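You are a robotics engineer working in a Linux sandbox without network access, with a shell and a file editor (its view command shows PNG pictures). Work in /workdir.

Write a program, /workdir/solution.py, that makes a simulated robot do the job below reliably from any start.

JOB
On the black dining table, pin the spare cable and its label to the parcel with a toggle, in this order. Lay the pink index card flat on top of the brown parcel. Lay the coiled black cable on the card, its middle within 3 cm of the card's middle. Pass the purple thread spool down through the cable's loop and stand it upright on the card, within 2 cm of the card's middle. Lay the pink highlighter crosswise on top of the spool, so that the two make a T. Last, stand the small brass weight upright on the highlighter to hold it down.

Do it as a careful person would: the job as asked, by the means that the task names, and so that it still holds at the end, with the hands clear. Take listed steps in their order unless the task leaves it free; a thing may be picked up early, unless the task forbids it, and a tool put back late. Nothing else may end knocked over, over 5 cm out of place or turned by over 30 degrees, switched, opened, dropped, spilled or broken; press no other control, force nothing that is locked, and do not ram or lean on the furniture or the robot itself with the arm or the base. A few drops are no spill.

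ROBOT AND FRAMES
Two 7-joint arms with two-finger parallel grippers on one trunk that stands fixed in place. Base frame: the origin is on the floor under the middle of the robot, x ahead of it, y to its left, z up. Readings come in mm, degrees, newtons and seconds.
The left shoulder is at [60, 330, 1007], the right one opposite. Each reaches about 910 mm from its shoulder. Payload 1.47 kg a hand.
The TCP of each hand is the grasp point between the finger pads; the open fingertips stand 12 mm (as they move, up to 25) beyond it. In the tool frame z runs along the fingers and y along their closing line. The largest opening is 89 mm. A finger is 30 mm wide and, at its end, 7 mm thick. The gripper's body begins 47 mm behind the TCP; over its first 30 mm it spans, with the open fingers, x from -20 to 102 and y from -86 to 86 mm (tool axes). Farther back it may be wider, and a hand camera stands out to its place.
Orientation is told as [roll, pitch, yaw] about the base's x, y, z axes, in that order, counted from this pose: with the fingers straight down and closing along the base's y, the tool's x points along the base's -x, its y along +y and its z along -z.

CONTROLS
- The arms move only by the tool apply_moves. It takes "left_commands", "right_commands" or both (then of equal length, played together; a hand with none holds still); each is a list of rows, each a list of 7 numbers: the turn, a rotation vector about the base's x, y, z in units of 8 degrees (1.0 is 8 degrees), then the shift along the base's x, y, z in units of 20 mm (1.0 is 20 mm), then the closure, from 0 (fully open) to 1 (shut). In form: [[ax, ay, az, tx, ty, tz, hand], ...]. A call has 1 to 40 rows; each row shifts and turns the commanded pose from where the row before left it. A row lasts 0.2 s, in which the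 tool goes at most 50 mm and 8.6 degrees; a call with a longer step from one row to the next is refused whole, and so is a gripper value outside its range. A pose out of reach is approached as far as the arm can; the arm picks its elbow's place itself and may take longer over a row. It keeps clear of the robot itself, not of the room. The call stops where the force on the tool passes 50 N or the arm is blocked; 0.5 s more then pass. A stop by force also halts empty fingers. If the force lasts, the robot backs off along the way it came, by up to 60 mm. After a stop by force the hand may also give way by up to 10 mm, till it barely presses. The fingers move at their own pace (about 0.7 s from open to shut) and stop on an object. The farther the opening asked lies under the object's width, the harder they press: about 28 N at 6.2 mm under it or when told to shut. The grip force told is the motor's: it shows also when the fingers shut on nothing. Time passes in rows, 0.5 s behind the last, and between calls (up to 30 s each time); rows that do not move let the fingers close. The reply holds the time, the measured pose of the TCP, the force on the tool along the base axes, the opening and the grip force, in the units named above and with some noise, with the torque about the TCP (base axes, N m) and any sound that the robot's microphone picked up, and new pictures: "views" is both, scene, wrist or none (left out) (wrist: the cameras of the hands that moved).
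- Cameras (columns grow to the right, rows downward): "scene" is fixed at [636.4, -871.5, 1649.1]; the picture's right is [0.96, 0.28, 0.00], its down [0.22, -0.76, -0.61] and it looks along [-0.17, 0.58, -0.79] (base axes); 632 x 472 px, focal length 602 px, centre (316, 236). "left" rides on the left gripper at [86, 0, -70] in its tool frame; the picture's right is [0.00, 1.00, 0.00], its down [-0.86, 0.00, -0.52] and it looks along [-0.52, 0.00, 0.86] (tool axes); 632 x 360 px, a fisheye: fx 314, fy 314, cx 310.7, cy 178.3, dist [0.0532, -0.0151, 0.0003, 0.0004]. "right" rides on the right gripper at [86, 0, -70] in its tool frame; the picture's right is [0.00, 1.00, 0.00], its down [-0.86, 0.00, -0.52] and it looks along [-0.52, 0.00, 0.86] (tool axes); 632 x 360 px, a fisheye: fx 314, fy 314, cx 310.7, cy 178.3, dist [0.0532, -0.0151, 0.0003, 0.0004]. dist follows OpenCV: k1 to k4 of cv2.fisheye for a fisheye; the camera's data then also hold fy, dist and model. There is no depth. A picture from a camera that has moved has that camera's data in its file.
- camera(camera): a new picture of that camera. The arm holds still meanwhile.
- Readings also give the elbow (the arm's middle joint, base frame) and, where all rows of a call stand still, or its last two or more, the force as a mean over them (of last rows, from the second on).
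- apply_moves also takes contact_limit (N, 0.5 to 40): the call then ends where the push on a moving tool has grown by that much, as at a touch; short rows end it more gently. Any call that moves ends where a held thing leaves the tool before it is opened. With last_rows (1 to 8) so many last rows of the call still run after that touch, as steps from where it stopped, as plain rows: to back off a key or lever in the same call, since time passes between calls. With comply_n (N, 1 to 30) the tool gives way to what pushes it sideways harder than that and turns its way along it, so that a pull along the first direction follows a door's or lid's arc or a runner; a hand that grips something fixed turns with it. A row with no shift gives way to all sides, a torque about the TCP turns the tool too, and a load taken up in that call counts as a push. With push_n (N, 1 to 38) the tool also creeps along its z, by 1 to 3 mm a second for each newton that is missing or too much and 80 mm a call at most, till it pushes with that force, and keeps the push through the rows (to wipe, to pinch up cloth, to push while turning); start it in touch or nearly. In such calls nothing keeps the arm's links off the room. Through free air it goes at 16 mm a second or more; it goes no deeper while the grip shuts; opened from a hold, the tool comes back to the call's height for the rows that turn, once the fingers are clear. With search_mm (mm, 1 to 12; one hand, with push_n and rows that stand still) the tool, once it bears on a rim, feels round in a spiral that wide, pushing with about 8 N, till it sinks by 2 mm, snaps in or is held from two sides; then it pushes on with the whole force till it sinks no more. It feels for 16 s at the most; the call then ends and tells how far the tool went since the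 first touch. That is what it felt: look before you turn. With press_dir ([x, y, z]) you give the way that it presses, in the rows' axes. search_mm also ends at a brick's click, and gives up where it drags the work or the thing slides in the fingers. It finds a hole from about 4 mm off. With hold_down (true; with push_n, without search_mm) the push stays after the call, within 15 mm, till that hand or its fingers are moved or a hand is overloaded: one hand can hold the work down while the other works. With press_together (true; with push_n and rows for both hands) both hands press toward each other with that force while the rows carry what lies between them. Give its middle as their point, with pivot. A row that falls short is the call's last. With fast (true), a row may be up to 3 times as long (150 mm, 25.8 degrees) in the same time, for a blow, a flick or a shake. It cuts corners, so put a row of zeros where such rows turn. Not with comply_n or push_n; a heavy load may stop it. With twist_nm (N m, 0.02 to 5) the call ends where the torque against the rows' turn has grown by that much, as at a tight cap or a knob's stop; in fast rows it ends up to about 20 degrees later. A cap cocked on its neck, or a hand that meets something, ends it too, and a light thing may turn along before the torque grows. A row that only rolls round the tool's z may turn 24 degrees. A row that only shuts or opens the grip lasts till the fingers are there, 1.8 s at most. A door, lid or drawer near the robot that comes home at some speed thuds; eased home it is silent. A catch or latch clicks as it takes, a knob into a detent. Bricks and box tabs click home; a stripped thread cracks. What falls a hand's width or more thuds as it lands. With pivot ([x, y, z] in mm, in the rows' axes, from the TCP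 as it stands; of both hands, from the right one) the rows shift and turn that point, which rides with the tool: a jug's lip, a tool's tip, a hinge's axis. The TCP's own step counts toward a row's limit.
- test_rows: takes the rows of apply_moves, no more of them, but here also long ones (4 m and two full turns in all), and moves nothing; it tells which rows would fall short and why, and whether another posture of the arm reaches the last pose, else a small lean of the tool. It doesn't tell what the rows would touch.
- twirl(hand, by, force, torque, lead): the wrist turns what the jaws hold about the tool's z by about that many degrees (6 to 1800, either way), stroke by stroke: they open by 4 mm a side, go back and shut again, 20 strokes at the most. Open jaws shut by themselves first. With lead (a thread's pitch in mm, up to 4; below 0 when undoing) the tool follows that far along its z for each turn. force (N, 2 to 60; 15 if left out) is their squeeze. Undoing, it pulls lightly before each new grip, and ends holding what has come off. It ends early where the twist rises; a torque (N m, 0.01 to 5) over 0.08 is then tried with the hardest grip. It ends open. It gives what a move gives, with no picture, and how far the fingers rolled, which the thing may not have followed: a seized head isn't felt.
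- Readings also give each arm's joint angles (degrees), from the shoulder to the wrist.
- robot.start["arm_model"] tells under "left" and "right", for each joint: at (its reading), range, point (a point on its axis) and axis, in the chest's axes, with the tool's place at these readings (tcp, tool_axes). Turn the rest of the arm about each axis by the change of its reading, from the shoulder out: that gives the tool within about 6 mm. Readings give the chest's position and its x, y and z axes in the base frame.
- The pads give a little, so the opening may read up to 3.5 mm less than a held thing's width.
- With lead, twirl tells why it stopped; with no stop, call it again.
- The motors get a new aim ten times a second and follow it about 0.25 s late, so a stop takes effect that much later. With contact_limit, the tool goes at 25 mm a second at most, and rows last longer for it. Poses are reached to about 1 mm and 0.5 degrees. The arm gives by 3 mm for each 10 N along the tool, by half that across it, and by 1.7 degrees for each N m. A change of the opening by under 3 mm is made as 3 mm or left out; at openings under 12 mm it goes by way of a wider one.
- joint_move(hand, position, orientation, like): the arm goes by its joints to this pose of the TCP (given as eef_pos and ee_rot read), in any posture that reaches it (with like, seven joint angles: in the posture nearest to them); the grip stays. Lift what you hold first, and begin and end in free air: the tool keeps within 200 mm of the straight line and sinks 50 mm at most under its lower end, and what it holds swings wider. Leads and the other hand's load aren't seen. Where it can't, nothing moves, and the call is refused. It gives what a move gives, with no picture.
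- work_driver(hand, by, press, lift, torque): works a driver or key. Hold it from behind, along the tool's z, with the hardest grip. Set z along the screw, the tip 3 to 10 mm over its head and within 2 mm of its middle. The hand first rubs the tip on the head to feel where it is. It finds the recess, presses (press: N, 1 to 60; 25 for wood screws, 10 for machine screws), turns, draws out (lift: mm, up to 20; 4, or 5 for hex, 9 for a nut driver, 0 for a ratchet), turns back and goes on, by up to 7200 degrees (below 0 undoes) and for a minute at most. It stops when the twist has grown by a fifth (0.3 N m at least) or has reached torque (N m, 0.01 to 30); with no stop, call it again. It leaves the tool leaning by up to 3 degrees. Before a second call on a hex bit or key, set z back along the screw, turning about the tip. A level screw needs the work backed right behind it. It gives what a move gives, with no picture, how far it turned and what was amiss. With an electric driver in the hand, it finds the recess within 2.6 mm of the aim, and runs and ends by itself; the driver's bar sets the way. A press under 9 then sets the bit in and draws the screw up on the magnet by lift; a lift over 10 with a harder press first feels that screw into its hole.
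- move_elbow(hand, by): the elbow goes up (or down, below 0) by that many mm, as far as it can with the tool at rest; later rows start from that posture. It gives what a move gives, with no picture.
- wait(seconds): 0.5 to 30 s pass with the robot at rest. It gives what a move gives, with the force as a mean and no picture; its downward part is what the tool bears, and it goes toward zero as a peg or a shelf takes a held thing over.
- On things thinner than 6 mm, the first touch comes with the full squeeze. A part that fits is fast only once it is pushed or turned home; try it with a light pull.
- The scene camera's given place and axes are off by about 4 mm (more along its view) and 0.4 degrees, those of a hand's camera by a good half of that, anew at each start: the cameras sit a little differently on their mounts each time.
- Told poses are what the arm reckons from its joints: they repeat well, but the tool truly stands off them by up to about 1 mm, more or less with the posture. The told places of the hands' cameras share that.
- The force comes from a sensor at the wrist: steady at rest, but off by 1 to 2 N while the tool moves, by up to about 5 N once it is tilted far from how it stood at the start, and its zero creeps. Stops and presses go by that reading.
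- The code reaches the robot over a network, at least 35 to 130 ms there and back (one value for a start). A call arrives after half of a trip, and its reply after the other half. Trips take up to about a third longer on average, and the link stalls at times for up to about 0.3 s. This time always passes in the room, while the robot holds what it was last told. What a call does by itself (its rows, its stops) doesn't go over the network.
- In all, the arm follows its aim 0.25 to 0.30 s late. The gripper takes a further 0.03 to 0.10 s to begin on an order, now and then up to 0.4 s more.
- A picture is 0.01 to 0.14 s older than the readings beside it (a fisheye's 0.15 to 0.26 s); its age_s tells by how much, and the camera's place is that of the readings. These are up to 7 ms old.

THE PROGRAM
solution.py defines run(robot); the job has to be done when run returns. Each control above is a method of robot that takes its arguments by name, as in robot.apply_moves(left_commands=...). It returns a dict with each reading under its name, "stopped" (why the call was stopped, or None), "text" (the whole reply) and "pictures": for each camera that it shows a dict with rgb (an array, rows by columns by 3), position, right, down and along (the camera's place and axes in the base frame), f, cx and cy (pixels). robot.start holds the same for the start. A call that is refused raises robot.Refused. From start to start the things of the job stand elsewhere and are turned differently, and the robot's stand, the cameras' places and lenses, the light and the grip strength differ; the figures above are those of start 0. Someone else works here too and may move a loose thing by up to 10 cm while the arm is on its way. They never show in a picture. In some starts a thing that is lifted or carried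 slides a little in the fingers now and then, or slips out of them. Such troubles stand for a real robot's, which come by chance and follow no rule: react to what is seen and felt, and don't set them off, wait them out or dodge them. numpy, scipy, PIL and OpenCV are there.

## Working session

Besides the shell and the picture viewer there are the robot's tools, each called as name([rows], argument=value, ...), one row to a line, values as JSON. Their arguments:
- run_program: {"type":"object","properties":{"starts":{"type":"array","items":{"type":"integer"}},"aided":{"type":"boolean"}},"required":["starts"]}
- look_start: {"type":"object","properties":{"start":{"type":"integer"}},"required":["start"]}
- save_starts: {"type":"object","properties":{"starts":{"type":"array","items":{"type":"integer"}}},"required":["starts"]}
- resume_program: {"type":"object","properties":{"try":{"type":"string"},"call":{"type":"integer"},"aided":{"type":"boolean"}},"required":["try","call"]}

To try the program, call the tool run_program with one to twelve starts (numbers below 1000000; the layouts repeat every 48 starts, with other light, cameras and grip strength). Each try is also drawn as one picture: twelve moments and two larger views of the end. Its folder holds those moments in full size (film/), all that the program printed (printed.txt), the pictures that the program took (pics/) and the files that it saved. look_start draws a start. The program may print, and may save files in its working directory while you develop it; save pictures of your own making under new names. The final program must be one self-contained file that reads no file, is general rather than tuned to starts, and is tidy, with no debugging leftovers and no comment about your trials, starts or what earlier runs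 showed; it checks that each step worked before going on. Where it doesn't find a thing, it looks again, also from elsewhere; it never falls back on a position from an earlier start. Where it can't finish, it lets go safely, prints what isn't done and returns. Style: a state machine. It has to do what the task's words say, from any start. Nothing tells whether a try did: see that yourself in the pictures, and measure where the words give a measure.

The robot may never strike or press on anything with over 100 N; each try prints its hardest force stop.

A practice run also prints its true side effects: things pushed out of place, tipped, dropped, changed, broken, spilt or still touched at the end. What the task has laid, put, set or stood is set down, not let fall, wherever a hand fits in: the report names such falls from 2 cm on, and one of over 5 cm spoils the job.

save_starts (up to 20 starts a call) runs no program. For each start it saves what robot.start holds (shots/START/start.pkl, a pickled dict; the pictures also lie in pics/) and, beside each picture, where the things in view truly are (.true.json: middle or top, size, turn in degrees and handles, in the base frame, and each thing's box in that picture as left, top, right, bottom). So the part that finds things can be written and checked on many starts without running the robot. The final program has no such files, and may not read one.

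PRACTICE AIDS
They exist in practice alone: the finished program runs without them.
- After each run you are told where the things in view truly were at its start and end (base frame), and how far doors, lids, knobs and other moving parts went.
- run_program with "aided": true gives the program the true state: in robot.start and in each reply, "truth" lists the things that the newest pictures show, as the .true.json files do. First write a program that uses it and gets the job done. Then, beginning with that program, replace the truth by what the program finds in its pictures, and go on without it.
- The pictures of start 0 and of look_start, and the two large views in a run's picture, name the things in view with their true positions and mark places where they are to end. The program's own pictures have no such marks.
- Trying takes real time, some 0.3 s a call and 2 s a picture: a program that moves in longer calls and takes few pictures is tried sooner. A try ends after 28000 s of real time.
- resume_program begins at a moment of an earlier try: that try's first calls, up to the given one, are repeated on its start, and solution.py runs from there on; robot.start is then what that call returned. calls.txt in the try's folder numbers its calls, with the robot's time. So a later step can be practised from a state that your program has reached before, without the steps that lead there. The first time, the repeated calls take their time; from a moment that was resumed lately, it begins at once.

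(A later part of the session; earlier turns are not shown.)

```bash
cd /workdir; cat dev/sight.py dev/arm.py
```

```text
# ---------------------------------------------------------------- pictures

class View:
    """One picture of a hand's camera, and the part of it that the fingers leave free."""

    def __init__(self, picture, gap):
        self.data = picture
        self.rgb = np.asarray(picture["rgb"], np.float32)
        self.pose = Pose(picture["position"], np.column_stack([picture[k] for k in ("right", "down", "along")]))
        self.tool = self.pose @ CAMERA_ON_TOOL.inverse()
        self.free = np.ones(self.rgb.shape[:2], np.float32)
        for piece in finger_pieces(gap):
            cv2.fillConvexPoly(self.free, cv2.convexHull(self.pixels(self.tool.out(piece))).astype(np.int32), 0)
        self.free = cv2.erode(self.free, np.ones((11, 11)))

    def pixels(self, points):
        c = self.data
        x, y, z = np.moveaxis(self.pose.into(points), -1, 0)
        r = np.hypot(x, y) + 1e-9
        angle = np.arctan2(r, z)
        scale = angle * np.polyval([*c["dist"][::-1], 1.0], angle ** 2) / r
        return np.stack([c["cx"] + c["f"] * x * scale, c["cy"] + c["fy"] * y * scale], -1).astype(np.float32)

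    def sample(self, grid):
        """The colours at a grid of points, and whether they are in sight."""
        at = self.pixels(grid)
        return (cv2.remap(self.rgb, at, None, cv2.INTER_LINEAR, borderMode=cv2.BORDER_REPLICATE),
                cv2.remap(self.free, at, None, cv2.INTER_NEAREST))


def blurred(image, sigma):
    return cv2.GaussianBlur(image, (0, 0), sigma)


class Patch:
    """A level square as several views show it together: its colours, and the edges by their doubled angle."""

    def __init__(self, views, middle, reach, step):
        count = int(np.ceil(reach / step))
        axis = np.arange(-count, count + 1) * step
        self.middle, self.step, self.count = np.array(middle, float), step, count
        self.grid = self.middle + np.stack(np.meshgrid(axis, axis, [0.0]), -1)[:, :, 0]
        self.rgb, self.edges, self.strength, total = 0.0, 0.0, 0.0, 1e-9
        for view in views:
            rgb, free = view.sample(self.grid)
            tone = blurred(16 * np.sqrt(rgb + 4), 0.8)
            gy, gx = np.gradient(tone, axis=(0, 1))
            slope = gx + 1j * gy
            edges, power = -(slope ** 2).mean(-1), (np.abs(slope) ** 2).mean(-1)
            glare = cv2.medianBlur(rgb.mean(-1).astype(np.uint8), 2 * int(60 / step) + 1) if len(views) > 1 else 0
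            steepness = (view.pose.p[2] - self.middle[2]) / np.linalg.norm(self.grid - view.pose.p, axis=-1)
            weight = free * steepness ** 4 / (1 + (glare / 90.0) ** 4)
            self.rgb = self.rgb + weight[..., None] * rgb
            self.edges = self.edges + weight * edges / (power + EDGE_FLOOR ** 2)
            self.strength = self.strength + weight * edges / np.sqrt(power + EDGE_FLOOR ** 2)
            total = total + weight
        self.rgb = (self.rgb / total[..., None]).astype(np.float32)
        self.edges, self.strength = self.edges / total, self.strength / total

    def read(self, image, spots):
        """An image's values at spots given as x + iy."""
        at = (spots - complex(*self.middle[:2])) / self.step + self.count * (1 + 1j)
        return ndimage.map_coordinates(image, [at.imag, at.real], order=1)

    def likeness(self, kind):
        """Where the colour is that of this kind of thing; a pale one may also be overexposed to white."""
        hue, saturation, value = cv2.split(cv2.cvtColor(self.rgb / 255, cv2.COLOR_RGB2HSV))
        low, high = kind.hues
        alike = ((hue - low) % 360 < high - low) & (saturation > kind.least_saturation) & (value > 0.3)
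        washed_out = (value > 0.85) & (saturation < 0.16) & kind.pale
        return np.maximum(alike, 0.2 * washed_out).astype(np.float32)


EDGE_FLOOR = 4.0


def scan(patch, kind, yaws):
    """For each point of the patch the best match of the outline and colour there, and the yaw that gives it."""
    size = int(np.ceil(np.abs(kind.outline[:, 0]).max() / patch.step)) + 1
    axis = np.arange(-size, size + 1) * patch.step
    spots = axis + 1j * axis[:, None]
    parts = [blurred(part.astype(np.float32), 0.8) for part in (patch.edges.real, patch.edges.imag)]
    colour = patch.likeness(kind) if kind.hues else None
    scores = []
    for turn in np.exp(1j * np.radians(yaws)):
        points, directions = (kind.outline * turn).T
        stamp = np.zeros(spots.shape, np.complex64)
        at = points / patch.step + size * (1 + 1j)
        np.add.at(stamp, (np.rint(at.imag).astype(int), np.rint(at.real).astype(int)), directions ** 2 / len(at))
        score = sum(cv2.filter2D(part, -1, mask.copy(), borderType=cv2.BORDER_CONSTANT)
                    for part, mask in zip(parts, (stamp.real, stamp.imag)))
        if kind.hues:
            inside = (kind.clearance((spots / turn).real, (spots / turn).imag) < -2).astype(np.float32)
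            score *= np.minimum(1, 0.1 + 3 * cv2.filter2D(colour, -1, inside / inside.sum()))
        scores.append(score)
    return np.max(scores, 0), np.asarray(yaws)[np.argmax(scores, 0)]


def fit(patch, kind, spot, yaw):
    """The outline moved on to the strongest edges nearby."""
    lever = np.abs(kind.outline[:, 0]).max()

    def response(image, change):
        turn = np.exp(1j * (np.radians(yaw) + (change[2] / lever if kind.period else 0)))
        points, directions = (kind.outline * turn).T
        return (patch.read(image, points + complex(spot[0] + change[0], spot[1] + change[1])) / directions ** 2).real.mean()

    start = np.vstack([np.zeros(3), np.eye(3) * patch.step])
    best = optimize.minimize(lambda change: -response(patch.strength, change), start[0], method="Nelder-Mead",
                             options=dict(initial_simplex=start, xatol=0.03, fatol=1e-3)).x
    foot = [spot[0] + best[0], spot[1] + best[1], patch.middle[2] - kind.level]
    return standing(kind, foot, yaw + np.degrees(best[2] / lever) * bool(kind.period), response(patch.edges, best))


def search(views, kind, foot, reach, step, allowed=None, yaw=0.0, swing=None):
    """The best match for a thing whose foot is within reach of this one."""
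    lever = np.abs(kind.outline[:, 0]).max()
    patch = Patch(views, foot + UP * kind.level, reach + lever + 4 * step, step)
    swing = min(swing or 180.0, kind.period / 2)
    yaws = yaw + np.linspace(-swing, swing, 1 + 2 * int(np.ceil(np.radians(swing) * lever / (3 * step))))
    score, best_yaw = scan(patch, kind, yaws)
    score *= np.linalg.norm(patch.grid - patch.middle, axis=-1) <= reach
    if allowed:
        score *= allowed(patch.grid)
    peak = np.unravel_index(score.argmax(), score.shape)
    thing = fit(patch, kind, patch.grid[peak], best_yaw[peak])
    thing.match = score[peak]
    return thing


def common_shift(view, things, reach):
    """The shift with which these things together match a view best, a small one by preference, and that match."""
    total = 0
    for thing in things:
        margin = int(np.abs(thing.kind.outline[:, 0]).max()) + 4
        patch = Patch([view], thing.p + UP * thing.kind.level, reach + margin, 1.0)
        total += scan(patch, thing.kind, [thing.yaw])[0][margin:-margin, margin:-margin] / len(things)
    likely = np.exp(-(np.arange(-reach, reach + 1) / 12) ** 2)
    row, column = np.unravel_index((total * np.outer(likely, likely)).argmax(), total.shape)
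    return np.array([column - reach, row - reach, 0.0]), total[row, column]


def silhouette(view, thing):
    """A box's kind with the edges that it shows in a view from the side."""
    kind, eye = thing.kind, thing.pose.into(view.pose.p)
    top = lattice([-kind.length / 2, kind.length / 2], [-kind.width / 2, kind.width / 2], [0])[:, :2]
    foot = top + (eye[:2] - top) * kind.level / eye[2]
    corners = cv2.convexHull(np.float32([*top, *foot]))[:, 0]
    return replace(kind, edges=np.vstack([kind.outline, *map(stroke, corners, np.roll(corners, 1, 0))]))


def pen_offset(view, pose):
    """How far a pen's middle lies to the left of this pose, by its flanks before and behind the fingers."""
    step, fits = 0.05, []
    xs, ys = np.r_[-44:-24:0.5, 16:56:1.0], np.arange(-15, 15, step)
    flanks = np.abs(ys[:, None] - ys - PEN.width) < 1.2
    for slope in np.radians(np.arange(-3, 3.1, 0.25)):
        grid = lattice(xs, ys, [PEN.level]) @ [[1, slope, 0], [0, 1, 0], [0, 0, 1]]
        rgb, _ = view.sample(pose.out(grid).reshape(len(ys), len(xs), 3))
        edge = np.sqrt(np.linalg.norm(ndimage.gaussian_filter(rgb, (0.35 / step, 1.5, 0), (1, 0, 0)), axis=-1)).mean(1)
        pairs = np.outer(edge, edge) * flanks
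        fits.append((pairs.max(), ys[list(np.unravel_index(pairs.argmax(), pairs.shape))].mean()))
    return max(fits)[1]


def yellow_disc(view, thing):
    """The spool or the weight, seen from above near where it is thought to be: a disc yellower than what is around it."""
    kind = thing.kind
    patch = Patch([view], thing.p + UP * kind.level, kind.width / 2 + 18, 0.5)
    red, green, blue = cv2.split(blurred(patch.rgb, 1))
    dull, full = (0.05, 0.22) if kind is WEIGHT else (0.02, 0.1)
    yellow = np.clip(((green - blue) / (red + green + blue + 10) - dull) / (full - dull), 0, 1)
    radius = np.linalg.norm(patch.grid - patch.middle, axis=-1)
    disc, halo = radius < kind.width / 2, np.abs(radius - kind.width / 2 - 2) < 2
    score = cv2.filter2D(yellow, -1, disc / disc.sum() - 0.5 * halo / halo.sum()) * (radius < 13)
    peak = np.unravel_index(score.argmax(), score.shape)
    return standing(kind, patch.grid[peak] - UP * kind.level, thing.yaw, score[peak])


def knob_motion(before, after, weight):
    """How the weight's knob has moved from one view to the next, or None if it has stayed put."""
    before, after = (View(view.data, OPEN) for view in (before, after))  # nothing between the fingers is masked
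    knob = search([before], KNOB, weight.p, 5, 0.25)
    near, wide = (np.log(Patch([view], knob.p + UP * KNOB.level, reach, 0.25).rgb.sum(-1) + 20)
                  for view, reach in ((before, 5), (after, 12)))
    scores = cv2.matchTemplate(wide, near, cv2.TM_CCOEFF_NORMED)
    shift = np.subtract(np.unravel_index(scores.argmax(), scores.shape), len(scores) // 2) * 0.25
    log_note(None, f"same {scores.max():.2f} {shift}")
    if scores.max() > 0.7 and np.hypot(*shift) < 1.8:
        return None
    return search([after], KNOB, knob.p, 8, 0.25).p - knob.p


def rim_scores(patch, rim, shifts, length, cover=None):
    """How much lines along a supposed rim look like the true one: an edge, with the lighter floor beyond it."""
    light = np.log(patch.rgb[..., 0] + 20)
    points = rim.out(lattice(shifts, np.arange(-length / 2, length / 2, 4.0), [0])).reshape(-1, len(shifts), 3)
    line, normal = points[..., 0] + 1j * points[..., 1], complex(*rim.R[:2, 0])
    step_up = patch.read(light, line + 3 * patch.step * normal) - patch.read(light, line - 3 * patch.step * normal)
    edge = (patch.read(patch.strength, line) / -normal ** 2).real
    bare = cover.clearance(points) > 6 if cover else 1
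    return (np.clip(step_up, -0.5, 0.5) * bare).mean(0) * np.maximum((edge * bare).mean(0), 0)


class Table:
    """The table's top, by its near, right and left rims; each rim is a frame with x pointing off the table."""
    WIDTH = 893.0

    def __init__(self, views):
        patch, shifts = Patch(views, [420, 0, TABLE_TOP], 750, 2.5), np.arange(-230, 230.1, 1.25)
        guesses = [Pose(patch.middle, about(2, outward)) for outward in np.arange(168, 192, 0.25)]
        scores = np.array([rim_scores(patch, rim, shifts, 500) for rim in guesses])
        i, j = np.unravel_index(scores.argmax(), scores.shape)
        near = guesses[i] + guesses[i].R[:, 0] * shifts[j]
        right, left = (near @ Pose([-120, side * self.WIDTH / 2, 0], about(2, side * 90)) for side in (1, -1))
        both = ndimage.gaussian_filter1d(rim_scores(patch, right, shifts, 220) + rim_scores(patch, left, -shifts, 220), 1)
        self.rims = [rim + right.R[:, 0] * shifts[both.argmax()] for rim in (near, right, left)]
        self.front = self.rims[0] @ Pose(np.zeros(3), about(2, 180))

    def clearance(self, points):
        """How far points are beyond the rim, below zero over the table."""
        beyond = np.stack([rim.into(points)[..., 0] for rim in self.rims])
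        return np.linalg.norm(np.maximum(beyond, 0), axis=0) + np.minimum(beyond.max(0), 0)

    def depth(self, points):
        """How far points are behind the near rim."""
        return self.front.into(points)[..., 0]

    def refine(self, view, card):
        """Measures anew, in a close view, each rim that runs near the card."""
        shifts = np.arange(-14, 14, 0.5)
        for i, rim in enumerate(self.rims):
            inside, along, _ = rim.into(card.p)
            if -inside < 110:
                rim += rim.R[:, 1] * along
                scores = rim_scores(Patch([view], rim.p, 170, 1.0), rim, shifts, 320, card)
                log_note(None, f"rim {i} {shifts[scores.argmax()]} {scores.max():.2f}")
                if scores.max() > 0.2:
                    self.rims[i] = rim + rim.R[:, 0] * shifts[scores.argmax()]
# ---------------------------------------------------------------- moving an arm

class Trouble(Exception):
    """A step did not go as it should."""


class Lost(Trouble):
    """A thing that the job needs cannot be found."""


class Arm:
    """One arm with its hand and camera. `aim` is the commanded pose, `load` what the hand holds, in the tool's frame."""

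    def __init__(self, robot, side):
        self.robot, self.side = robot, side
        self.chain = Chain(robot.start["arm_model"][side], robot.start["chest position"])
        self.closure, self.load, self.parked, self.camera_error = 0.0, None, False, 0.0
        self.note(robot.start)
        self.aim = self.pose

    def note(self, reply):
        """Takes in a reply's readings, and tells why the call was stopped, if it was."""
        position, angles, self.gap, self.joints = (reply[f"{self.side}_{name}"]
                                                   for name in ("eef_pos", "ee_rot", "finger_gap", "joint angles"))
        self.pose = Pose(position, Rotation.from_euler("xyz", angles, degrees=True).as_matrix() @ TOOL_AT_REST)
        return reply.get("stopped")

    @property
    def carried(self):
        return Thing(self.load.kind, self.pose @ self.load.pose)

    @property
    def sideways(self):
        return self.pose.R[:, 1]

    @property
    def contorted(self):
        return abs(self.joints[2]) > 50 or abs(self.joints[4]) > 60

    def bearing(self, point):
        return heading_of(point - self.chain.shoulder)

    def lofted(self, pose, height):
        """A pose at this height over another, drawn toward the shoulder as far as it takes to be within easy reach."""
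        poses = [Pose(at_height(pose.p, height) - back * way(self.bearing(pose.p)), pose.R) for back in range(0, 300, 30)]
        return next((pose for pose in poses if len(self.chain.postures(pose, slack=30)[0])), poses[0])

    def outermost(self, pose):
        """Points on the hand and its load at a pose."""
        points = hand_points(round(self.gap))[0]
        return pose.out(np.vstack([points, self.load.hull]) if self.load else points)

    def rows(self, poses, step, turn):
        rows = []
        for last, pose in zip([self.aim, *poses], poses):
            swing, shift = last.turn_to(pose), pose.p - last.p
            count = max(1, int(np.ceil(max(np.linalg.norm(shift) / step, np.linalg.norm(swing) / turn))))
            rows += [[*(swing / count / 8).tolist(), *(shift / count / 20).tolist(), self.closure]] * count
        return rows

    def can_follow(self, poses):
        reply = self.robot.test_rows(**{f"{self.side}_commands": self.rows(poses, 200, 30)})
        return "fall short" not in reply["text"]

    def play(self, *poses, step=40.0, turn=8.0, **options):
        """Goes through poses, and tells why it was stopped, if it was."""
        rows, start, aim, self.parked = self.rows(poses, step, turn), self.aim, poses[-1], False
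        line = aim.p - start.p
        for first in range(0, len(rows), 40):
            stopped = self.note(self.robot.apply_moves(**{f"{self.side}_commands": rows[first:first + 40]}, **options))
            if stopped:
                aim = start.toward(aim, (self.pose.p - start.p) @ line / (line @ line + 1e-9))
                break
        # The commanded pose is not told, but long moves end all around it.
        astray = np.linalg.norm(self.pose.p - aim.p) > 1.6 or np.linalg.norm(self.pose.turn_to(aim)) > 1.0
        self.aim = aim.toward(self.pose, 1.0 if astray else 0.25 * (np.linalg.norm(line) > 40))
        return stopped

    def move(self, *poses, leeway=12.0, **options):
        stopped = self.play(*poses, **options)
        if stopped:
            raise Trouble(f"the {self.side} arm was stopped: {stopped}")
        if np.linalg.norm(self.pose.p - poses[-1].p) > leeway:
            raise Trouble(f"the {self.side} arm fell short")

    def settle(self, pose):
        """Takes out what a move has left over."""
        for _ in range(2):
            if np.linalg.norm(self.aim.p - pose.p) > 0.5 or np.linalg.norm(self.aim.turn_to(pose)) > 0.3:
                self.move(pose, step=10)

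    def swing(self, pose, posture, splits=2):
        """Goes by the joints to a pose, ending near a given posture; where no way is found, it goes by halves."""
        angles = Rotation.from_matrix(pose.R @ TOOL_AT_REST).as_euler("xyz", degrees=True)
        try:
            stopped = self.note(self.robot.joint_move(hand=self.side, position=pose.p.tolist(),
                                                      orientation=angles.tolist(), like=posture.tolist()))
        except self.robot.Refused:
            log_note(self, f"refused {splits}")
            if not splits:
                raise
            halfway = (self.joints + posture) / 2
            self.swing(self.lofted(self.chain.tool_at(halfway), max(self.pose.p[2], pose.p[2]) + 20), halfway, splits - 1)
            return self.swing(pose, posture, splits - 1)
        self.aim, self.parked = self.pose, False
        if stopped:
            raise Trouble(f"the {self.side} arm was stopped: {stopped}")

    def reach_down(self, pose):
        """Lowers the open fingers around a thing."""
        if self.play(pose, step=3, contact_limit=2.5) and self.pose.p[2] > pose.p[2] + 3:
            raise Trouble("a finger met something on the way down")

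    def feel_down(self, pose, beyond=4.0, limit=1.2):
        """Sinks gently on to a pose; tells how far over it something was touched, or None if nothing was."""
        stages = [pose + UP * height for height in (6, -beyond) if self.pose.p[2] > pose.p[2] + height + 1]
        touched = np.inf
        while stages:
            stopped = self.play(stages[0], step=1.0 if len(stages) > 1 else 0.5, contact_limit=limit)
            over = self.pose.p[2] - pose.p[2]
            if not stopped:
                stages.pop(0)
            elif "left the tool" in stopped:
                raise Trouble("it has left the fingers")
            elif over < 2.0 or touched - over < 1.5:
                return over
            else:
                touched = over
        return None

    def drag(self, pose, push):
        """Presses down, moves level to over a pose and lifts off; tells why it was stopped, if it was."""
        start, end = self.aim, Pose(at_height(pose.p, self.aim.p[2]), pose.R)
        # What is dragged follows a turn only while it slides, so a short way is made longer by going to and fro.
        strokes = int(np.ceil((1.6 * np.linalg.norm(start.turn_to(end)) - apart(start.p, end.p)) / 10))
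        zigzag = [start.toward(end, (i + 1) / (strokes + 1)) + (-1) ** i * 5 * self.sideways for i in range(strokes)]
        stopped = self.play(*[start] * 4, *zigzag, end, step=7, turn=2, push_n=push, press_dir=[0, 0, -1])
        clear = self.aim + UP * 40
        if self.play(clear, step=10):  # lifting off may be felt as a loss of what the fingers were pressing on
            self.move(clear, step=10)
        return stopped

    def land_aside(self, rest, by):
        """Sets the load down a hair's breadth beside where it hangs. The joints stick, so this may take several hops."""
        sideways = self.sideways
        target = self.carried.p @ sideways + by
        rest += sideways * (target - (rest @ self.load.pose).p @ sideways)
        for tolerance in np.linspace(0.2, 0.45, 8):
            self.move(self.aim + UP * 3, Pose(at_height(rest.p, self.aim.p[2] + 6), rest.R), step=3)
            if self.feel_down(rest) is None:
                raise Trouble("there is nothing under it")
            left = target - self.carried.p @ sideways
            log_note(self, f"hop -> {left:.2f} aim-pose {(self.aim.p - self.pose.p) @ sideways:.2f}")
            if abs(left) < tolerance:
                break
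            rest += sideways * left / 2
        self.steady()

    def steady(self):
        """Commands the very pose that the arm has, so that it has no reason to twitch when the fingers move."""
        self.play(self.pose)

    def set_gap(self, gap):
        self.closure = float(np.clip(1 - gap / OPEN, 0, 1))
        self.play(self.aim)

    def holds(self, grip):
        return abs(self.gap - grip.width) < min(3.5, 0.6 * grip.width)

    def check_hold(self):
        if not self.holds(GRIPS[self.load.kind]):
            raise Trouble("it has left the fingers")

    def rest(self, seconds=0.5):
        self.note(self.robot.wait(seconds=seconds))

    def look(self):
        """A picture, taken after a pause: pictures lag behind the readings."""
        self.rest()
        picture = dict(self.robot.camera(camera=self.side)["pictures"][self.side])
        picture["position"] = np.array(picture["position"]) - self.camera_error * self.sideways
        return View(picture, self.gap)
```

```bash
cd /workdir; cat dev/plan.py
```

```text
# ---------------------------------------------------------------- planning

BEAM_FRONT, BEAM_HALF_LENGTH = 170.0, 450.0
LAMP_DEPTH, LAMP_HEADROOM, CHAIR_DEPTH = 550.0, 215.0, 260.0
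LEANS, RIGHTING_LEANS = (31.0, 20.0, 42.0, 52.0), (-20.0, 70.0, -28.0, 62.0)
HOVER = 22.0


@dataclass(frozen=True)
class Grip:
    """The openings before, in and after a hold, and the heights of the pads' lowest corner and middle on the thing."""
    opening: float
    width: float
    squeeze: float
    release: float
    low: float
    middle: float


GRIPS = {CARD: Grip(26, 2, 0, 26, 0, 0), CABLE: Grip(34, 14, 5, 27, 2, 13), SPOOL: Grip(52, 29.5, 24, 40, 19, 33),
         PEN: Grip(40, 16, 11, 24, 1.5, 8.5), WEIGHT: Grip(40, 19, 14, 27, 3, 12),
         LYING_SPOOL: Grip(52, 29, 22, 40, 2, 15), LYING_WEIGHT: Grip(40, 19, 14, 28, 1.5, 9.5)}


class Scene:
    """The table and the things known to be on it."""

    def __init__(self, table, things=(), slack=8.0):
        self.table, self.things = table, {thing.kind: thing for thing in things}
        self.slack = slack  # by how much an arm stays short of being fully stretched

    def free_space(self, points):
        """The distance of points from the table, the robot's beam, the lamp far back and the chairs at the sides."""
        over, beyond, depth = points[..., 2] - TABLE_TOP, self.table.clearance(points), self.table.depth(points)
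        beam = np.maximum(points[..., 0] - BEAM_FRONT, np.abs(points[..., 1]) - BEAM_HALF_LENGTH)
        return np.min([np.maximum(over, beyond), np.maximum(over, beam),
                       np.maximum(LAMP_DEPTH - depth, LAMP_HEADROOM - over),
                       np.max([CHAIR_DEPTH - depth, 100 - beyond, over - 250], 0)], 0)

    def room(self, pose, gap, apart_from=()):
        """How close the hand at this pose comes to the things."""
        points, needs = hand_points(gap)
        points = pose.out(points)
        return min([(thing.distance(points) - needs).min() for thing in self.things.values()
                    if thing.kind not in apart_from and apart(thing.p, pose.p) < 350], default=np.inf)

    def posture(self, arm, pose, gap):
        """The cost of an arm's easiest posture at a pose, and that posture; the cost is infinite where there is none."""
        points, needs = hand_points(gap)
        if (self.free_space(pose.out(points)) < needs).any():
            return np.inf, None
        joints, elbows, wrists = arm.chain.postures(pose, self.slack)
        links = np.stack([wrists, (wrists + elbows) / 2, elbows])
        stretch = np.linalg.norm(wrists - arm.chain.shoulder, axis=1) - arm.chain.length
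        costs = (1300 - elbows[:, 2]) / 8 + np.abs(joints) @ [0, 0, 0.15, 0, 0.15, 0, 0.1] + np.maximum(stretch + 40, 0)
        costs[(self.free_space(links) < 70).any(0) | (wrists[:, 0] < 120)] = np.inf
        return (costs.min(), joints[costs.argmin()]) if np.isfinite(costs).any() else (np.inf, None)

    def cost(self, arm, poses, gap, apart_from=()):
        """What it costs to take an arm through these poses: more where it is stretched or near other things."""
        room = min(self.room(pose, gap, apart_from) for pose in poses)
        if room < 3:
            return np.inf
        return max(self.posture(arm, pose, gap)[0] for pose in poses) + 4 * max(0, 14 - room)

    def headroom(self, points):
        """How far these points have to rise to pass over what is near them, and over any small thing that is moved there."""
        loose = [thing.top for thing in self.things.values() if not thing.raised and thing.kind is not PARCEL]
        rises = [max([TABLE_TOP + MARKER.height, *loose]) + 8 - points[:, 2].min()]
        for thing in self.things.values():
            near = thing.clearance(points) < 25
            rises += [thing.top + 12 - points[near, 2].min()] if near.any() else []
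        return max(rises)

    def overpass(self, arm, goal):
        """Poses from above an arm's hand to above a goal. A load goes no higher than it has to."""
        count = 2 + int(max(apart(arm.pose.p, goal.p) / 30, np.linalg.norm(arm.pose.turn_to(goal)) / 7.5))
        poses = [arm.pose.toward(goal, share) for share in np.linspace(0, 1, count)]
        heights = np.array([pose.p[2] + self.headroom(arm.outermost(pose)) for pose in poses])
        exact = [0, -1] if arm.load else range(count)
        heights[exact] = np.maximum(heights[exact], [poses[i].p[2] for i in exact])
        heights = (heights - 25 * np.abs(np.arange(count) - np.arange(count)[:, None])).max(1)
        return [Pose(at_height(pose.p, z), pose.R) for pose, z in zip(poses, heights)]

    def viewpoint(self, arms, point, distance=240.0, turned=0.0):
        """An arm and a pose from which it sees a point ahead of its fingers, and as nearly from above as may be."""
        options = []
        for arm, lean, aside in itertools.product(arms, (25, 31, 40, 50, 60), (0, -30, 30)):
            heading = arm.bearing(point) + turned + aside
            eye = point - distance * leaning(heading, lean - CAMERA_TILT + 12)[:, 2]
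            pose = with_camera_at(eye, heading, lean)
            cost = self.posture(arm, pose, OPEN)[0] + 2 * abs(lean - 25) + abs(aside) / 3 + 25 * arm.parked
            options.append((cost, (arm, pose)))
        return cheapest(options)

    def free_spots(self, kind, reserved):
        """Places on the table with room around them for a thing and for the hand."""
        spots = self.table.front.out(lattice(np.arange(70, 420, 35), np.arange(-350, 351, 35), [0]))
        others = [thing for other, thing in self.things.items() if other is not kind]
        room = np.min([thing.clearance(spots) for thing in (*others, future_pile(self, kind), *reserved)], 0)
        return spots[room > 45 + (kind.length + kind.overhang) / 2]


def with_camera_at(eye, heading, lean):
    return Pose(eye - leaning(heading, lean) @ CAMERA_ON_TOOL.p, leaning(heading, lean))


def cheapest(options):
    """The best of options that come as (cost, option), or None if none is possible."""
    cost, best = min(options, key=lambda option: option[0], default=(np.inf, None))
    return best if np.isfinite(cost) else None


def pad_pose(heading, lean, grip):
    """The tool's pose that centres its pads on the upright line through the origin."""
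    axes, rise, angle = leaning(heading, lean), grip.middle - grip.low, np.radians(abs(lean))
    back = rise * np.tan(angle)
    ahead = min(rise / np.tan(angle), 2 * FINGER_HALF_WIDTH / np.cos(angle) - back)
    corner = axes @ [-FINGER_HALF_WIDTH * np.sign(lean), 0, tip_reach(grip.width)]
    return Pose(UP * grip.low - way(heading) * np.sign(lean) * (ahead - back) / 2 - corner, axes)


def plain_holds(kind):
    """The tool's poses in a thing's frame: along what is long, round what stands, on the cable's loop."""
    for lean in LEANS:
        if kind is CABLE:
            poses = [pad_pose(angle + side, lean, GRIPS[kind]) + way(angle) * 27
                     for angle in range(60, 226, 15) for side in (-90, 90)]
        else:
            poses = [pad_pose(heading, lean, GRIPS[kind]) for heading in range(0, 360, 180 if kind.period else 15)]
        yield abs(lean - CAMERA_TILT) / 2, [(pose, Thing(kind, pose.inverse())) for pose in poses]


def righting_holds(lying):
    """Holds on a toppled thing that leave the fingers clear of the table both as it lies and as it stands."""
    kind = next(upright for upright in TOPPLED if TOPPLED[upright] is lying)
    for lean in RIGHTING_LEANS:
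        axes, down = leaning(0, lean), np.sign(lean)
        tips = lattice([-FINGER_HALF_WIDTH, FINGER_HALF_WIDTH], [0], [tip_reach(kind.width)]) @ axes.T
        pose = Pose([down * (kind.width / 2 - 1.5 - (down * tips[:, 0]).max()), 0,
                     max(1, kind.height - 33) - tips[:, 2].min()], axes)
        foot = Pose([(lying.overhang - lying.length) / 2, 0, lying.level], about(1, 90) @ about(2, 90 - 90 * down))
        ends = [Pose(np.zeros(3), about(2, turn)) for turn in np.arange(0, 360, lying.period)]
        yield 0, [(end @ foot @ pose, Thing(kind, pose.inverse())) for end in ends]


def tool_heading(pose):
    return heading_of(pose.R[:, 1]) + 90


@dataclass
class Carry:
    """An arm, its hold in a thing's frame, the thing in the tool's frame, and the goals that it can be taken to."""
    arm: Arm
    hold: Pose
    load: Thing
    goals: list


def ranked_goals(scene, arm, load, goals):
    """Of the (cost, pose) that goals(arm, load) gives those in reach, with the cost of the posture, the best one first."""
    options = []
    for cost, goal in goals(arm, load):
        pose = goal @ load.pose.inverse()
        options.append((cost + max(scene.posture(arm, at, GRIPS[load.kind].release)[0] for at in (pose, pose + UP * 40)), goal))
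    return sorted((option for option in options if np.isfinite(option[0])), key=lambda option: option[0])


def plan_carry(scene, arms, thing, goals, holds=plain_holds):
    """The best way to take a thing to one of its goals."""
    grip, options = GRIPS[thing.kind], []
    exempt = [other.kind for other in scene.things.values() if other is thing or other.top < thing.p[2] + 1]
    for arm, (lean_cost, choices) in itertools.product(arms, holds(thing.kind)):
        picks = []
        for hold, load in choices:
            pose = thing.pose @ hold
            aside = abs(wrap(tool_heading(pose) - arm.bearing(pose.p)))
            if aside < 115 or thing.toppled:
                picks.append((scene.cost(arm, [pose, pose + UP * 50], grip.opening, exempt) + aside / 5, hold, load))
        for pick_cost, hold, load in sorted(picks, key=lambda pick: pick[0])[:6 if thing.kind.period else 1]:
            ranked = ranked_goals(scene, arm, load, goals) if np.isfinite(pick_cost) else []
            if ranked:
                options.append((lean_cost + pick_cost + ranked[0][0], Carry(arm, hold, load, [goal for _, goal in ranked])))
    return cheapest(options)


def future_pile(scene, kind):
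    """The room that the pile takes up by the time that this kind of thing is fetched."""
    height = {CABLE: 37, SPOOL: 51, PEN: 77}.get(kind, 94)
    return standing(Kind("pile", 172, 172, height, 0, 0), scene.things[PARCEL].p)


def makeshift_holds(thing):
    """Pinches from any side and off the middle, with little room to spare: their cost, opening and pose."""
    grip = GRIPS[thing.kind]
    for turn, lean in itertools.product(range(0, 360, 15), (10, 25, 40, 55)):
        frame = thing.pose @ Pose(np.zeros(3), about(2, turn))
        hull = frame.into(thing.hull) * [1, 1, 0]
        middle, (length, width, _) = (hull.min(0) + hull.max(0)) / 2, np.ptp(hull, axis=0)
        skew = abs(wrap(turn, 90)) * bool(thing.kind.period)
        for share in (0, -0.5, 0.5, -1, 1) if width < 55 else ():
            along = share * (9 + (length - thing.kind.width) / 2)
            yield 2 * skew + 30 * abs(share), int(width) + 10, frame @ (pad_pose(0, lean, grip) + middle + [along, 0, 0])


def plan_tug(scene, arms, thing):
    """For a thing that no proper hold fits: an arm, its opening, its pose on the thing, and a shift into the open."""
    others = [other for other in scene.things.values() if other is not thing and other.top > TABLE_TOP + CARD.height]
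    scene = Scene(scene.table, others, slack=0.5)

    def room(shift):
        return min(60, *(other.distance(thing.hull + shift).min() for other in others))

    holds = [(cost + scene.cost(arm, [pose, pose + UP * 50], gap), arm, gap, pose)
             for cost, gap, pose in makeshift_holds(thing) for arm in arms
             if abs(wrap(tool_heading(pose) - arm.bearing(pose.p))) < 115]
    shifts = [shift for shift in 70 * way(np.arange(0, 360, 20)) if scene.table.clearance(thing.p + shift) < -70
              and all(room(shift * share) > min(room(0), 8) - 1 for share in np.linspace(0.1, 1, 10))]
    return cheapest((cost + scene.cost(arm, [pose + shift * share for share in (0.2, 0.5, 1)], gap) - 3 * room(shift)
                     + apart(pose.p + shift, arm.chain.shoulder) / 2, (arm, gap, pose, shift))
                    for cost, arm, gap, pose in sorted(holds, key=lambda hold: hold[0])[:8] for shift in shifts)


def can_take(scene, arms, thing):
    return bool(plan_carry(scene, arms, thing, lambda arm, load: [(0, thing.pose)]))


def can_get_at(scene, arms, thing):
    return can_take(scene, arms, thing) or bool(plan_tug(scene, arms, thing))


def hemmed_in(scene, arms, kind):
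    """Whether the hands can get at a thing now, but could not take it once the pile has grown beside it."""
    later = Scene(scene.table, [*scene.things.values(), future_pile(scene, kind)])
    return not can_take(later, arms, scene.things[kind]) and can_get_at(scene, arms, scene.things[kind])


def facing(arm, load, point, asides=range(-60, 61, 15)):
    """Poses of a load at a point, with the hand about in line with its arm, and what that costs."""
    yaw = arm.bearing(point) - tool_heading(load.pose.inverse())
    return [(abs(aside) / 5, Pose(point, about(2, yaw + aside))) for aside in asides]


# ---------------------------------------------------------------- planning for the card

BITE, PINCH_BACK = 15.0, 40.0
SLIDE_GAP, SLIDE_PUSH = 40, 8.0


@dataclass(frozen=True)
class Pinch:
    """A level hold on one side of the card, counted in quarter turns, off that side's middle and askew to it."""
    side: int
    offset: float
    roll: float
    skew: float = 0.0

    @property
    def depth(self):
        return (CARD.length, CARD.width)[self.side % 2]

    @property
    def frame(self):
        """In the card's frame: x leads from the held side across the card."""
        return Pose(np.zeros(3), about(2, 90 * self.side))

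    @property
    def hold(self):
        tip = np.array([BITE - self.depth / 2, self.offset, CARD.height / 2])
        return self.frame @ Pose(tip - way(self.skew) * tip_reach(CARD.height), leaning(self.skew, 90, self.roll))

    def approach(self, card):
        """The tool's poses at a card: above, before and on its side."""
        pose = card @ self.hold
        before = pose + pose.R[:, 2] * -PINCH_BACK
        return [before + UP * 130, before, pose]

    def laying(self, on_parcel, parcel, pitch):
        """The tool's poses that lay the card: its far side is set on the parcel, and the near one let down on a finger."""
        frame, gap, slope = parcel.pose @ on_parcel @ self.frame, GRIPS[CARD].release, np.radians(pitch)
        line = frame.out(lattice(np.arange(0, self.depth / 2), [0], [0]))
        foot = apart(line[parcel.clearance(line) < -16][-1], frame.p)
        tipped = frame @ Pose([foot, 0, 0], about(1, pitch)) @ Pose([-self.depth / 2, 0, 0], np.eye(3))
        touch = tipped @ self.frame.inverse() @ self.hold
        resting = tipped.out([-self.depth / 2, 0, CARD.height / 2 - gap / 2])
        lowest = 2.5 + FINGER_THICKNESS * np.cos(slope) + (BITE + FINGER_HALF_WIDTH * abs(np.radians(self.skew))) * np.sin(slope)
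        heights = np.linspace(resting[2] - frame.p[2], lowest, 4)[1:]
        feet = (foot, foot, self.depth / 2)
        arc = [touch + (frame.out([x - np.sqrt(self.depth ** 2 - z ** 2), 0, z]) - resting) for x, z in zip(feet, heights)]
        return [touch, *arc, arc[-1] + frame.R[:, 0] * -(BITE + 15)]


def pinches(skews):
    return [Pinch(side, share * ((CARD.width, CARD.length)[side % 2] / 2 - 20), roll, skew)
            for side in range(4) for share in (0, -0.5, 0.5, -1, 1) for roll in (-90, 90) for skew in skews]


def plan_layings(scene, arm, pinch):
    """The ways to lay a pinched card, the best one first: the cost, the card's pose on the parcel, and the pitch."""
    parcel, options = scene.things[PARCEL], []
    for turn, pitch in itertools.product(range(0, 360, 30), (45, 36)):
        aside = abs(wrap(parcel.yaw + turn + 90 * pinch.side - arm.bearing(parcel.p)))
        if aside < 100:
            on_parcel = Pose(UP * PARCEL.height, about(2, turn))
            touch, *_, away = pinch.laying(on_parcel, parcel, pitch)
            askew = 0 if turn % 180 == 0 else 40 if turn % 90 == 0 else 70
            cost = scene.cost(arm, [touch + UP * HOVER, away], GRIPS[CARD].release, [CARD, PARCEL])
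            options.append((cost + askew + aside / 4 + 45 - pitch, on_parcel, pitch))
    return sorted((option for option in options if np.isfinite(option[0])), key=lambda option: option[0])


class CardPlanner:
    """Finds how to pinch the card where it overhangs the table, or else how to slide it to such a place."""
    CELL, TURN = 10.0, 15.0

    def __init__(self, scene, arms, finger_margin):
        self.scene, self.arms, self.card, self.margin = scene, arms, scene.things[CARD], finger_margin
        self.laying = functools.lru_cache(None)(
            lambda arm, pinch: next((cost for cost, *_ in plan_layings(scene, arm, pinch)), np.inf))

    def finger_room(self, card, pinch):
        corners = [[x, 0, tip_reach(CARD.height)] for x in (-FINGER_HALF_WIDTH, FINGER_HALF_WIDTH)]
        return self.scene.table.clearance((card @ pinch.hold).out(corners)).min() - self.margin

    def pinch_cost(self, arm, card, pinch):
        cost = self.scene.cost(arm, pinch.approach(card), GRIPS[CARD].opening, [CARD])
        if np.isfinite(cost):
            cost += self.laying(arm, replace(pinch, offset=0.0)) + abs(pinch.offset) / 2 + 3 * abs(pinch.skew)
        return cost

    def pinch_here(self):
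        """An arm and a pinch for the card as it lies."""
        rooms = [(self.finger_room(self.card.pose, pinch), pinch) for pinch in pinches((0, -8, 8, -16, 16))]
        return cheapest((self.pinch_cost(arm, self.card.pose, pinch) + 5 * max(0, 3.5 - room), (arm, pinch))
                        for room, pinch in rooms if room > 0 for arm in self.arms)

    def rim_places(self):
        """Poses of the card at the near and right rims that leave room for a pinch, with their own costs."""
        table = self.scene.table
        for rim, turn, pinch in itertools.product(table.rims[:2], np.arange(-90, 90, self.TURN), pinches([0])):
            card = Pose(rim.p, about(2, self.card.yaw + turn))
            tool = card @ pinch.hold
            if tool.R[:, 2] @ rim.R[:, 0] > -0.3:
                continue
            inset = min(rim.into(tool.out([x, 0, tip_reach(CARD.height)]))[0]
                        for x in (-FINGER_HALF_WIDTH, FINGER_HALF_WIDTH)) - self.margin - 5.5
            for along in np.arange(-450, 451, 30):
                place = card + rim.R @ [-inset, along, 0]
                support = -table.clearance(place.p)
                if support > 12 and inset > 12 and table.depth(place.p) < CHAIR_DEPTH - 40:
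                    yield 3 * max(0, 26 - support) + abs(pinch.offset) / 2, place, pinch

    def chart(self):
        """The card's poses on a grid about its present one, and its distance from other things at each of them."""
        table = self.scene.table
        depth, across, _ = table.front.into(self.card.p)
        xs, ys = (np.arange(low + (start - low) % self.CELL, high, self.CELL)
                  for low, high, start in ((0, max(depth + 60, 450), depth), (-450, 450, across)))
        spots = table.front.out(np.stack(np.meshgrid(xs, ys, [0.0], indexing="ij"), -1)[:, :, 0])
        yaws = self.card.yaw + np.arange(-90, 90, self.TURN)
        rooms = {}
        for kind, thing in self.scene.things.items():
            if kind is not CARD:
                rim = thing.hull[:len(kind.outline):2, :2] @ [1, 1j]
                local = (rim - (spots[..., :2] @ [1, 1j])[..., None, None]) * np.exp(-1j * np.radians(yaws))[:, None]
                rooms[kind] = CARD.clearance(local.real, local.imag).min(-1)
        return spots, yaws, rooms

    def slide(self):
        """The card's pose after the next slide, the things that are in its way, and its whole path to the rim."""
        spots, yaws, rooms = self.chart()
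        tolls = 1 + sum(np.clip(22 - room, 0, 18) / 6 + (room < 4) * (40 if kind in GRIPS else 4000)
                        for kind, room in rooms.items())
        tolls += 4000 * (self.scene.table.clearance(spots) > -8)[..., None]
        nodes = np.arange(tolls.size).reshape(tolls.shape)
        links = [(nodes[:-1], nodes[1:], 1), (nodes[:, :-1], nodes[:, 1:], 1), (nodes[:-1, :-1], nodes[1:, 1:], 1.41),
                 (nodes[1:, :-1], nodes[:-1, 1:], 1.41), (nodes, np.roll(nodes, 1, 2), 6)]
        a, b, lengths = (np.concatenate(parts) for parts in zip(*[
            (a.ravel(), b.ravel(), np.full(a.size, length)) for a, b, length in links]))
        graph = sparse.csr_matrix((lengths * (tolls.flat[a] + tolls.flat[b]), (a, b)), (nodes.size, nodes.size))

        def node_of(pose):
            i, j = np.unravel_index(np.linalg.norm(spots - at_height(pose.p, TABLE_TOP), axis=-1).argmin(), spots.shape[:2])
            return nodes[i, j, np.abs(wrap(yaws - heading_of(pose.R[:, 0]), 180)).argmin()]

        costs, before = sparse.csgraph.dijkstra(graph, False, node_of(self.card.pose), True)
        best, goal = np.inf, None
        for cost, place, pinch in sorted(((cost + costs[node_of(place)], place, pinch)
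                                          for cost, place, pinch in self.rim_places()), key=lambda option: option[0]):
            if cost + 120 > best:
                break
            cost += min(self.pinch_cost(arm, place, pinch) for arm in self.arms)
            if cost < best:
                best, goal = cost, place
        if goal is None:
            raise Trouble("there is no place at the table's rim to take the card from")
        path = [node_of(goal)]
        while before[path[0]] >= 0:
            path.insert(0, before[path[0]])
        poses = [Pose(spots[i, j], about(2, yaws[k])) for i, j, k in zip(*np.unravel_index(path, nodes.shape))][1:-1] + [goal]
        least = {kind: room.flat[path].min() for kind, room in rooms.items()}
        blockers = [kind for kind, room in rooms.items() if least[kind] < min(4, room.flat[path[0]]) and kind in GRIPS]
        return self.straight_leg(poses, least), blockers, poses

    def straight_leg(self, poses, least):
        """The last of the path's poses that the card gets to in one straight slide, with no less room than the path."""
        for pose in poses[::-1]:
            turn = wrap(heading_of(pose.R[:, 0]) - self.card.yaw, 180)
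            end = Pose(pose.p, about(2, self.card.yaw + turn))
            steps = [Thing(CARD, self.card.pose.toward(end, share)) for share in np.linspace(0.1, 1, 16)]
            if pose is poses[0] or apart(pose.p, self.card.p) < 220 and all(
                    step.clearance(self.scene.things[kind].hull).min() > min(room, 16) - 2
                    for kind, room in least.items() for step in steps):
                return end


def plan_slide(scene, arms, card, end):
    """An arm and its poses on the card at the start and the end of a slide."""
    options = []
    for arm, lean, aside in itertools.product(arms, (8, 20, 32, 45), range(-45, 46, 15)):
        middle = card.pose.toward(end, 0.5)
        axes = leaning(arm.bearing(middle.p) + aside, lean)
        corner = axes @ [-FINGER_HALF_WIDTH, 0, tip_reach(SLIDE_GAP)]
        hold = middle.inverse() @ Pose(middle.p + UP * CARD.height - corner, axes)
        poses = [card.pose @ hold, middle @ hold, end @ hold]
        beneath = [CARD, PARCEL] if card.raised else [CARD]
        cost = scene.cost(arm, poses + [poses[0] + UP * 50, poses[2] + UP * 50], SLIDE_GAP, beneath)
        options.append((cost + lean / 2 + abs(aside) / 5 + 20 * arm.parked, (arm, hold)))
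    return cheapest(options)
```

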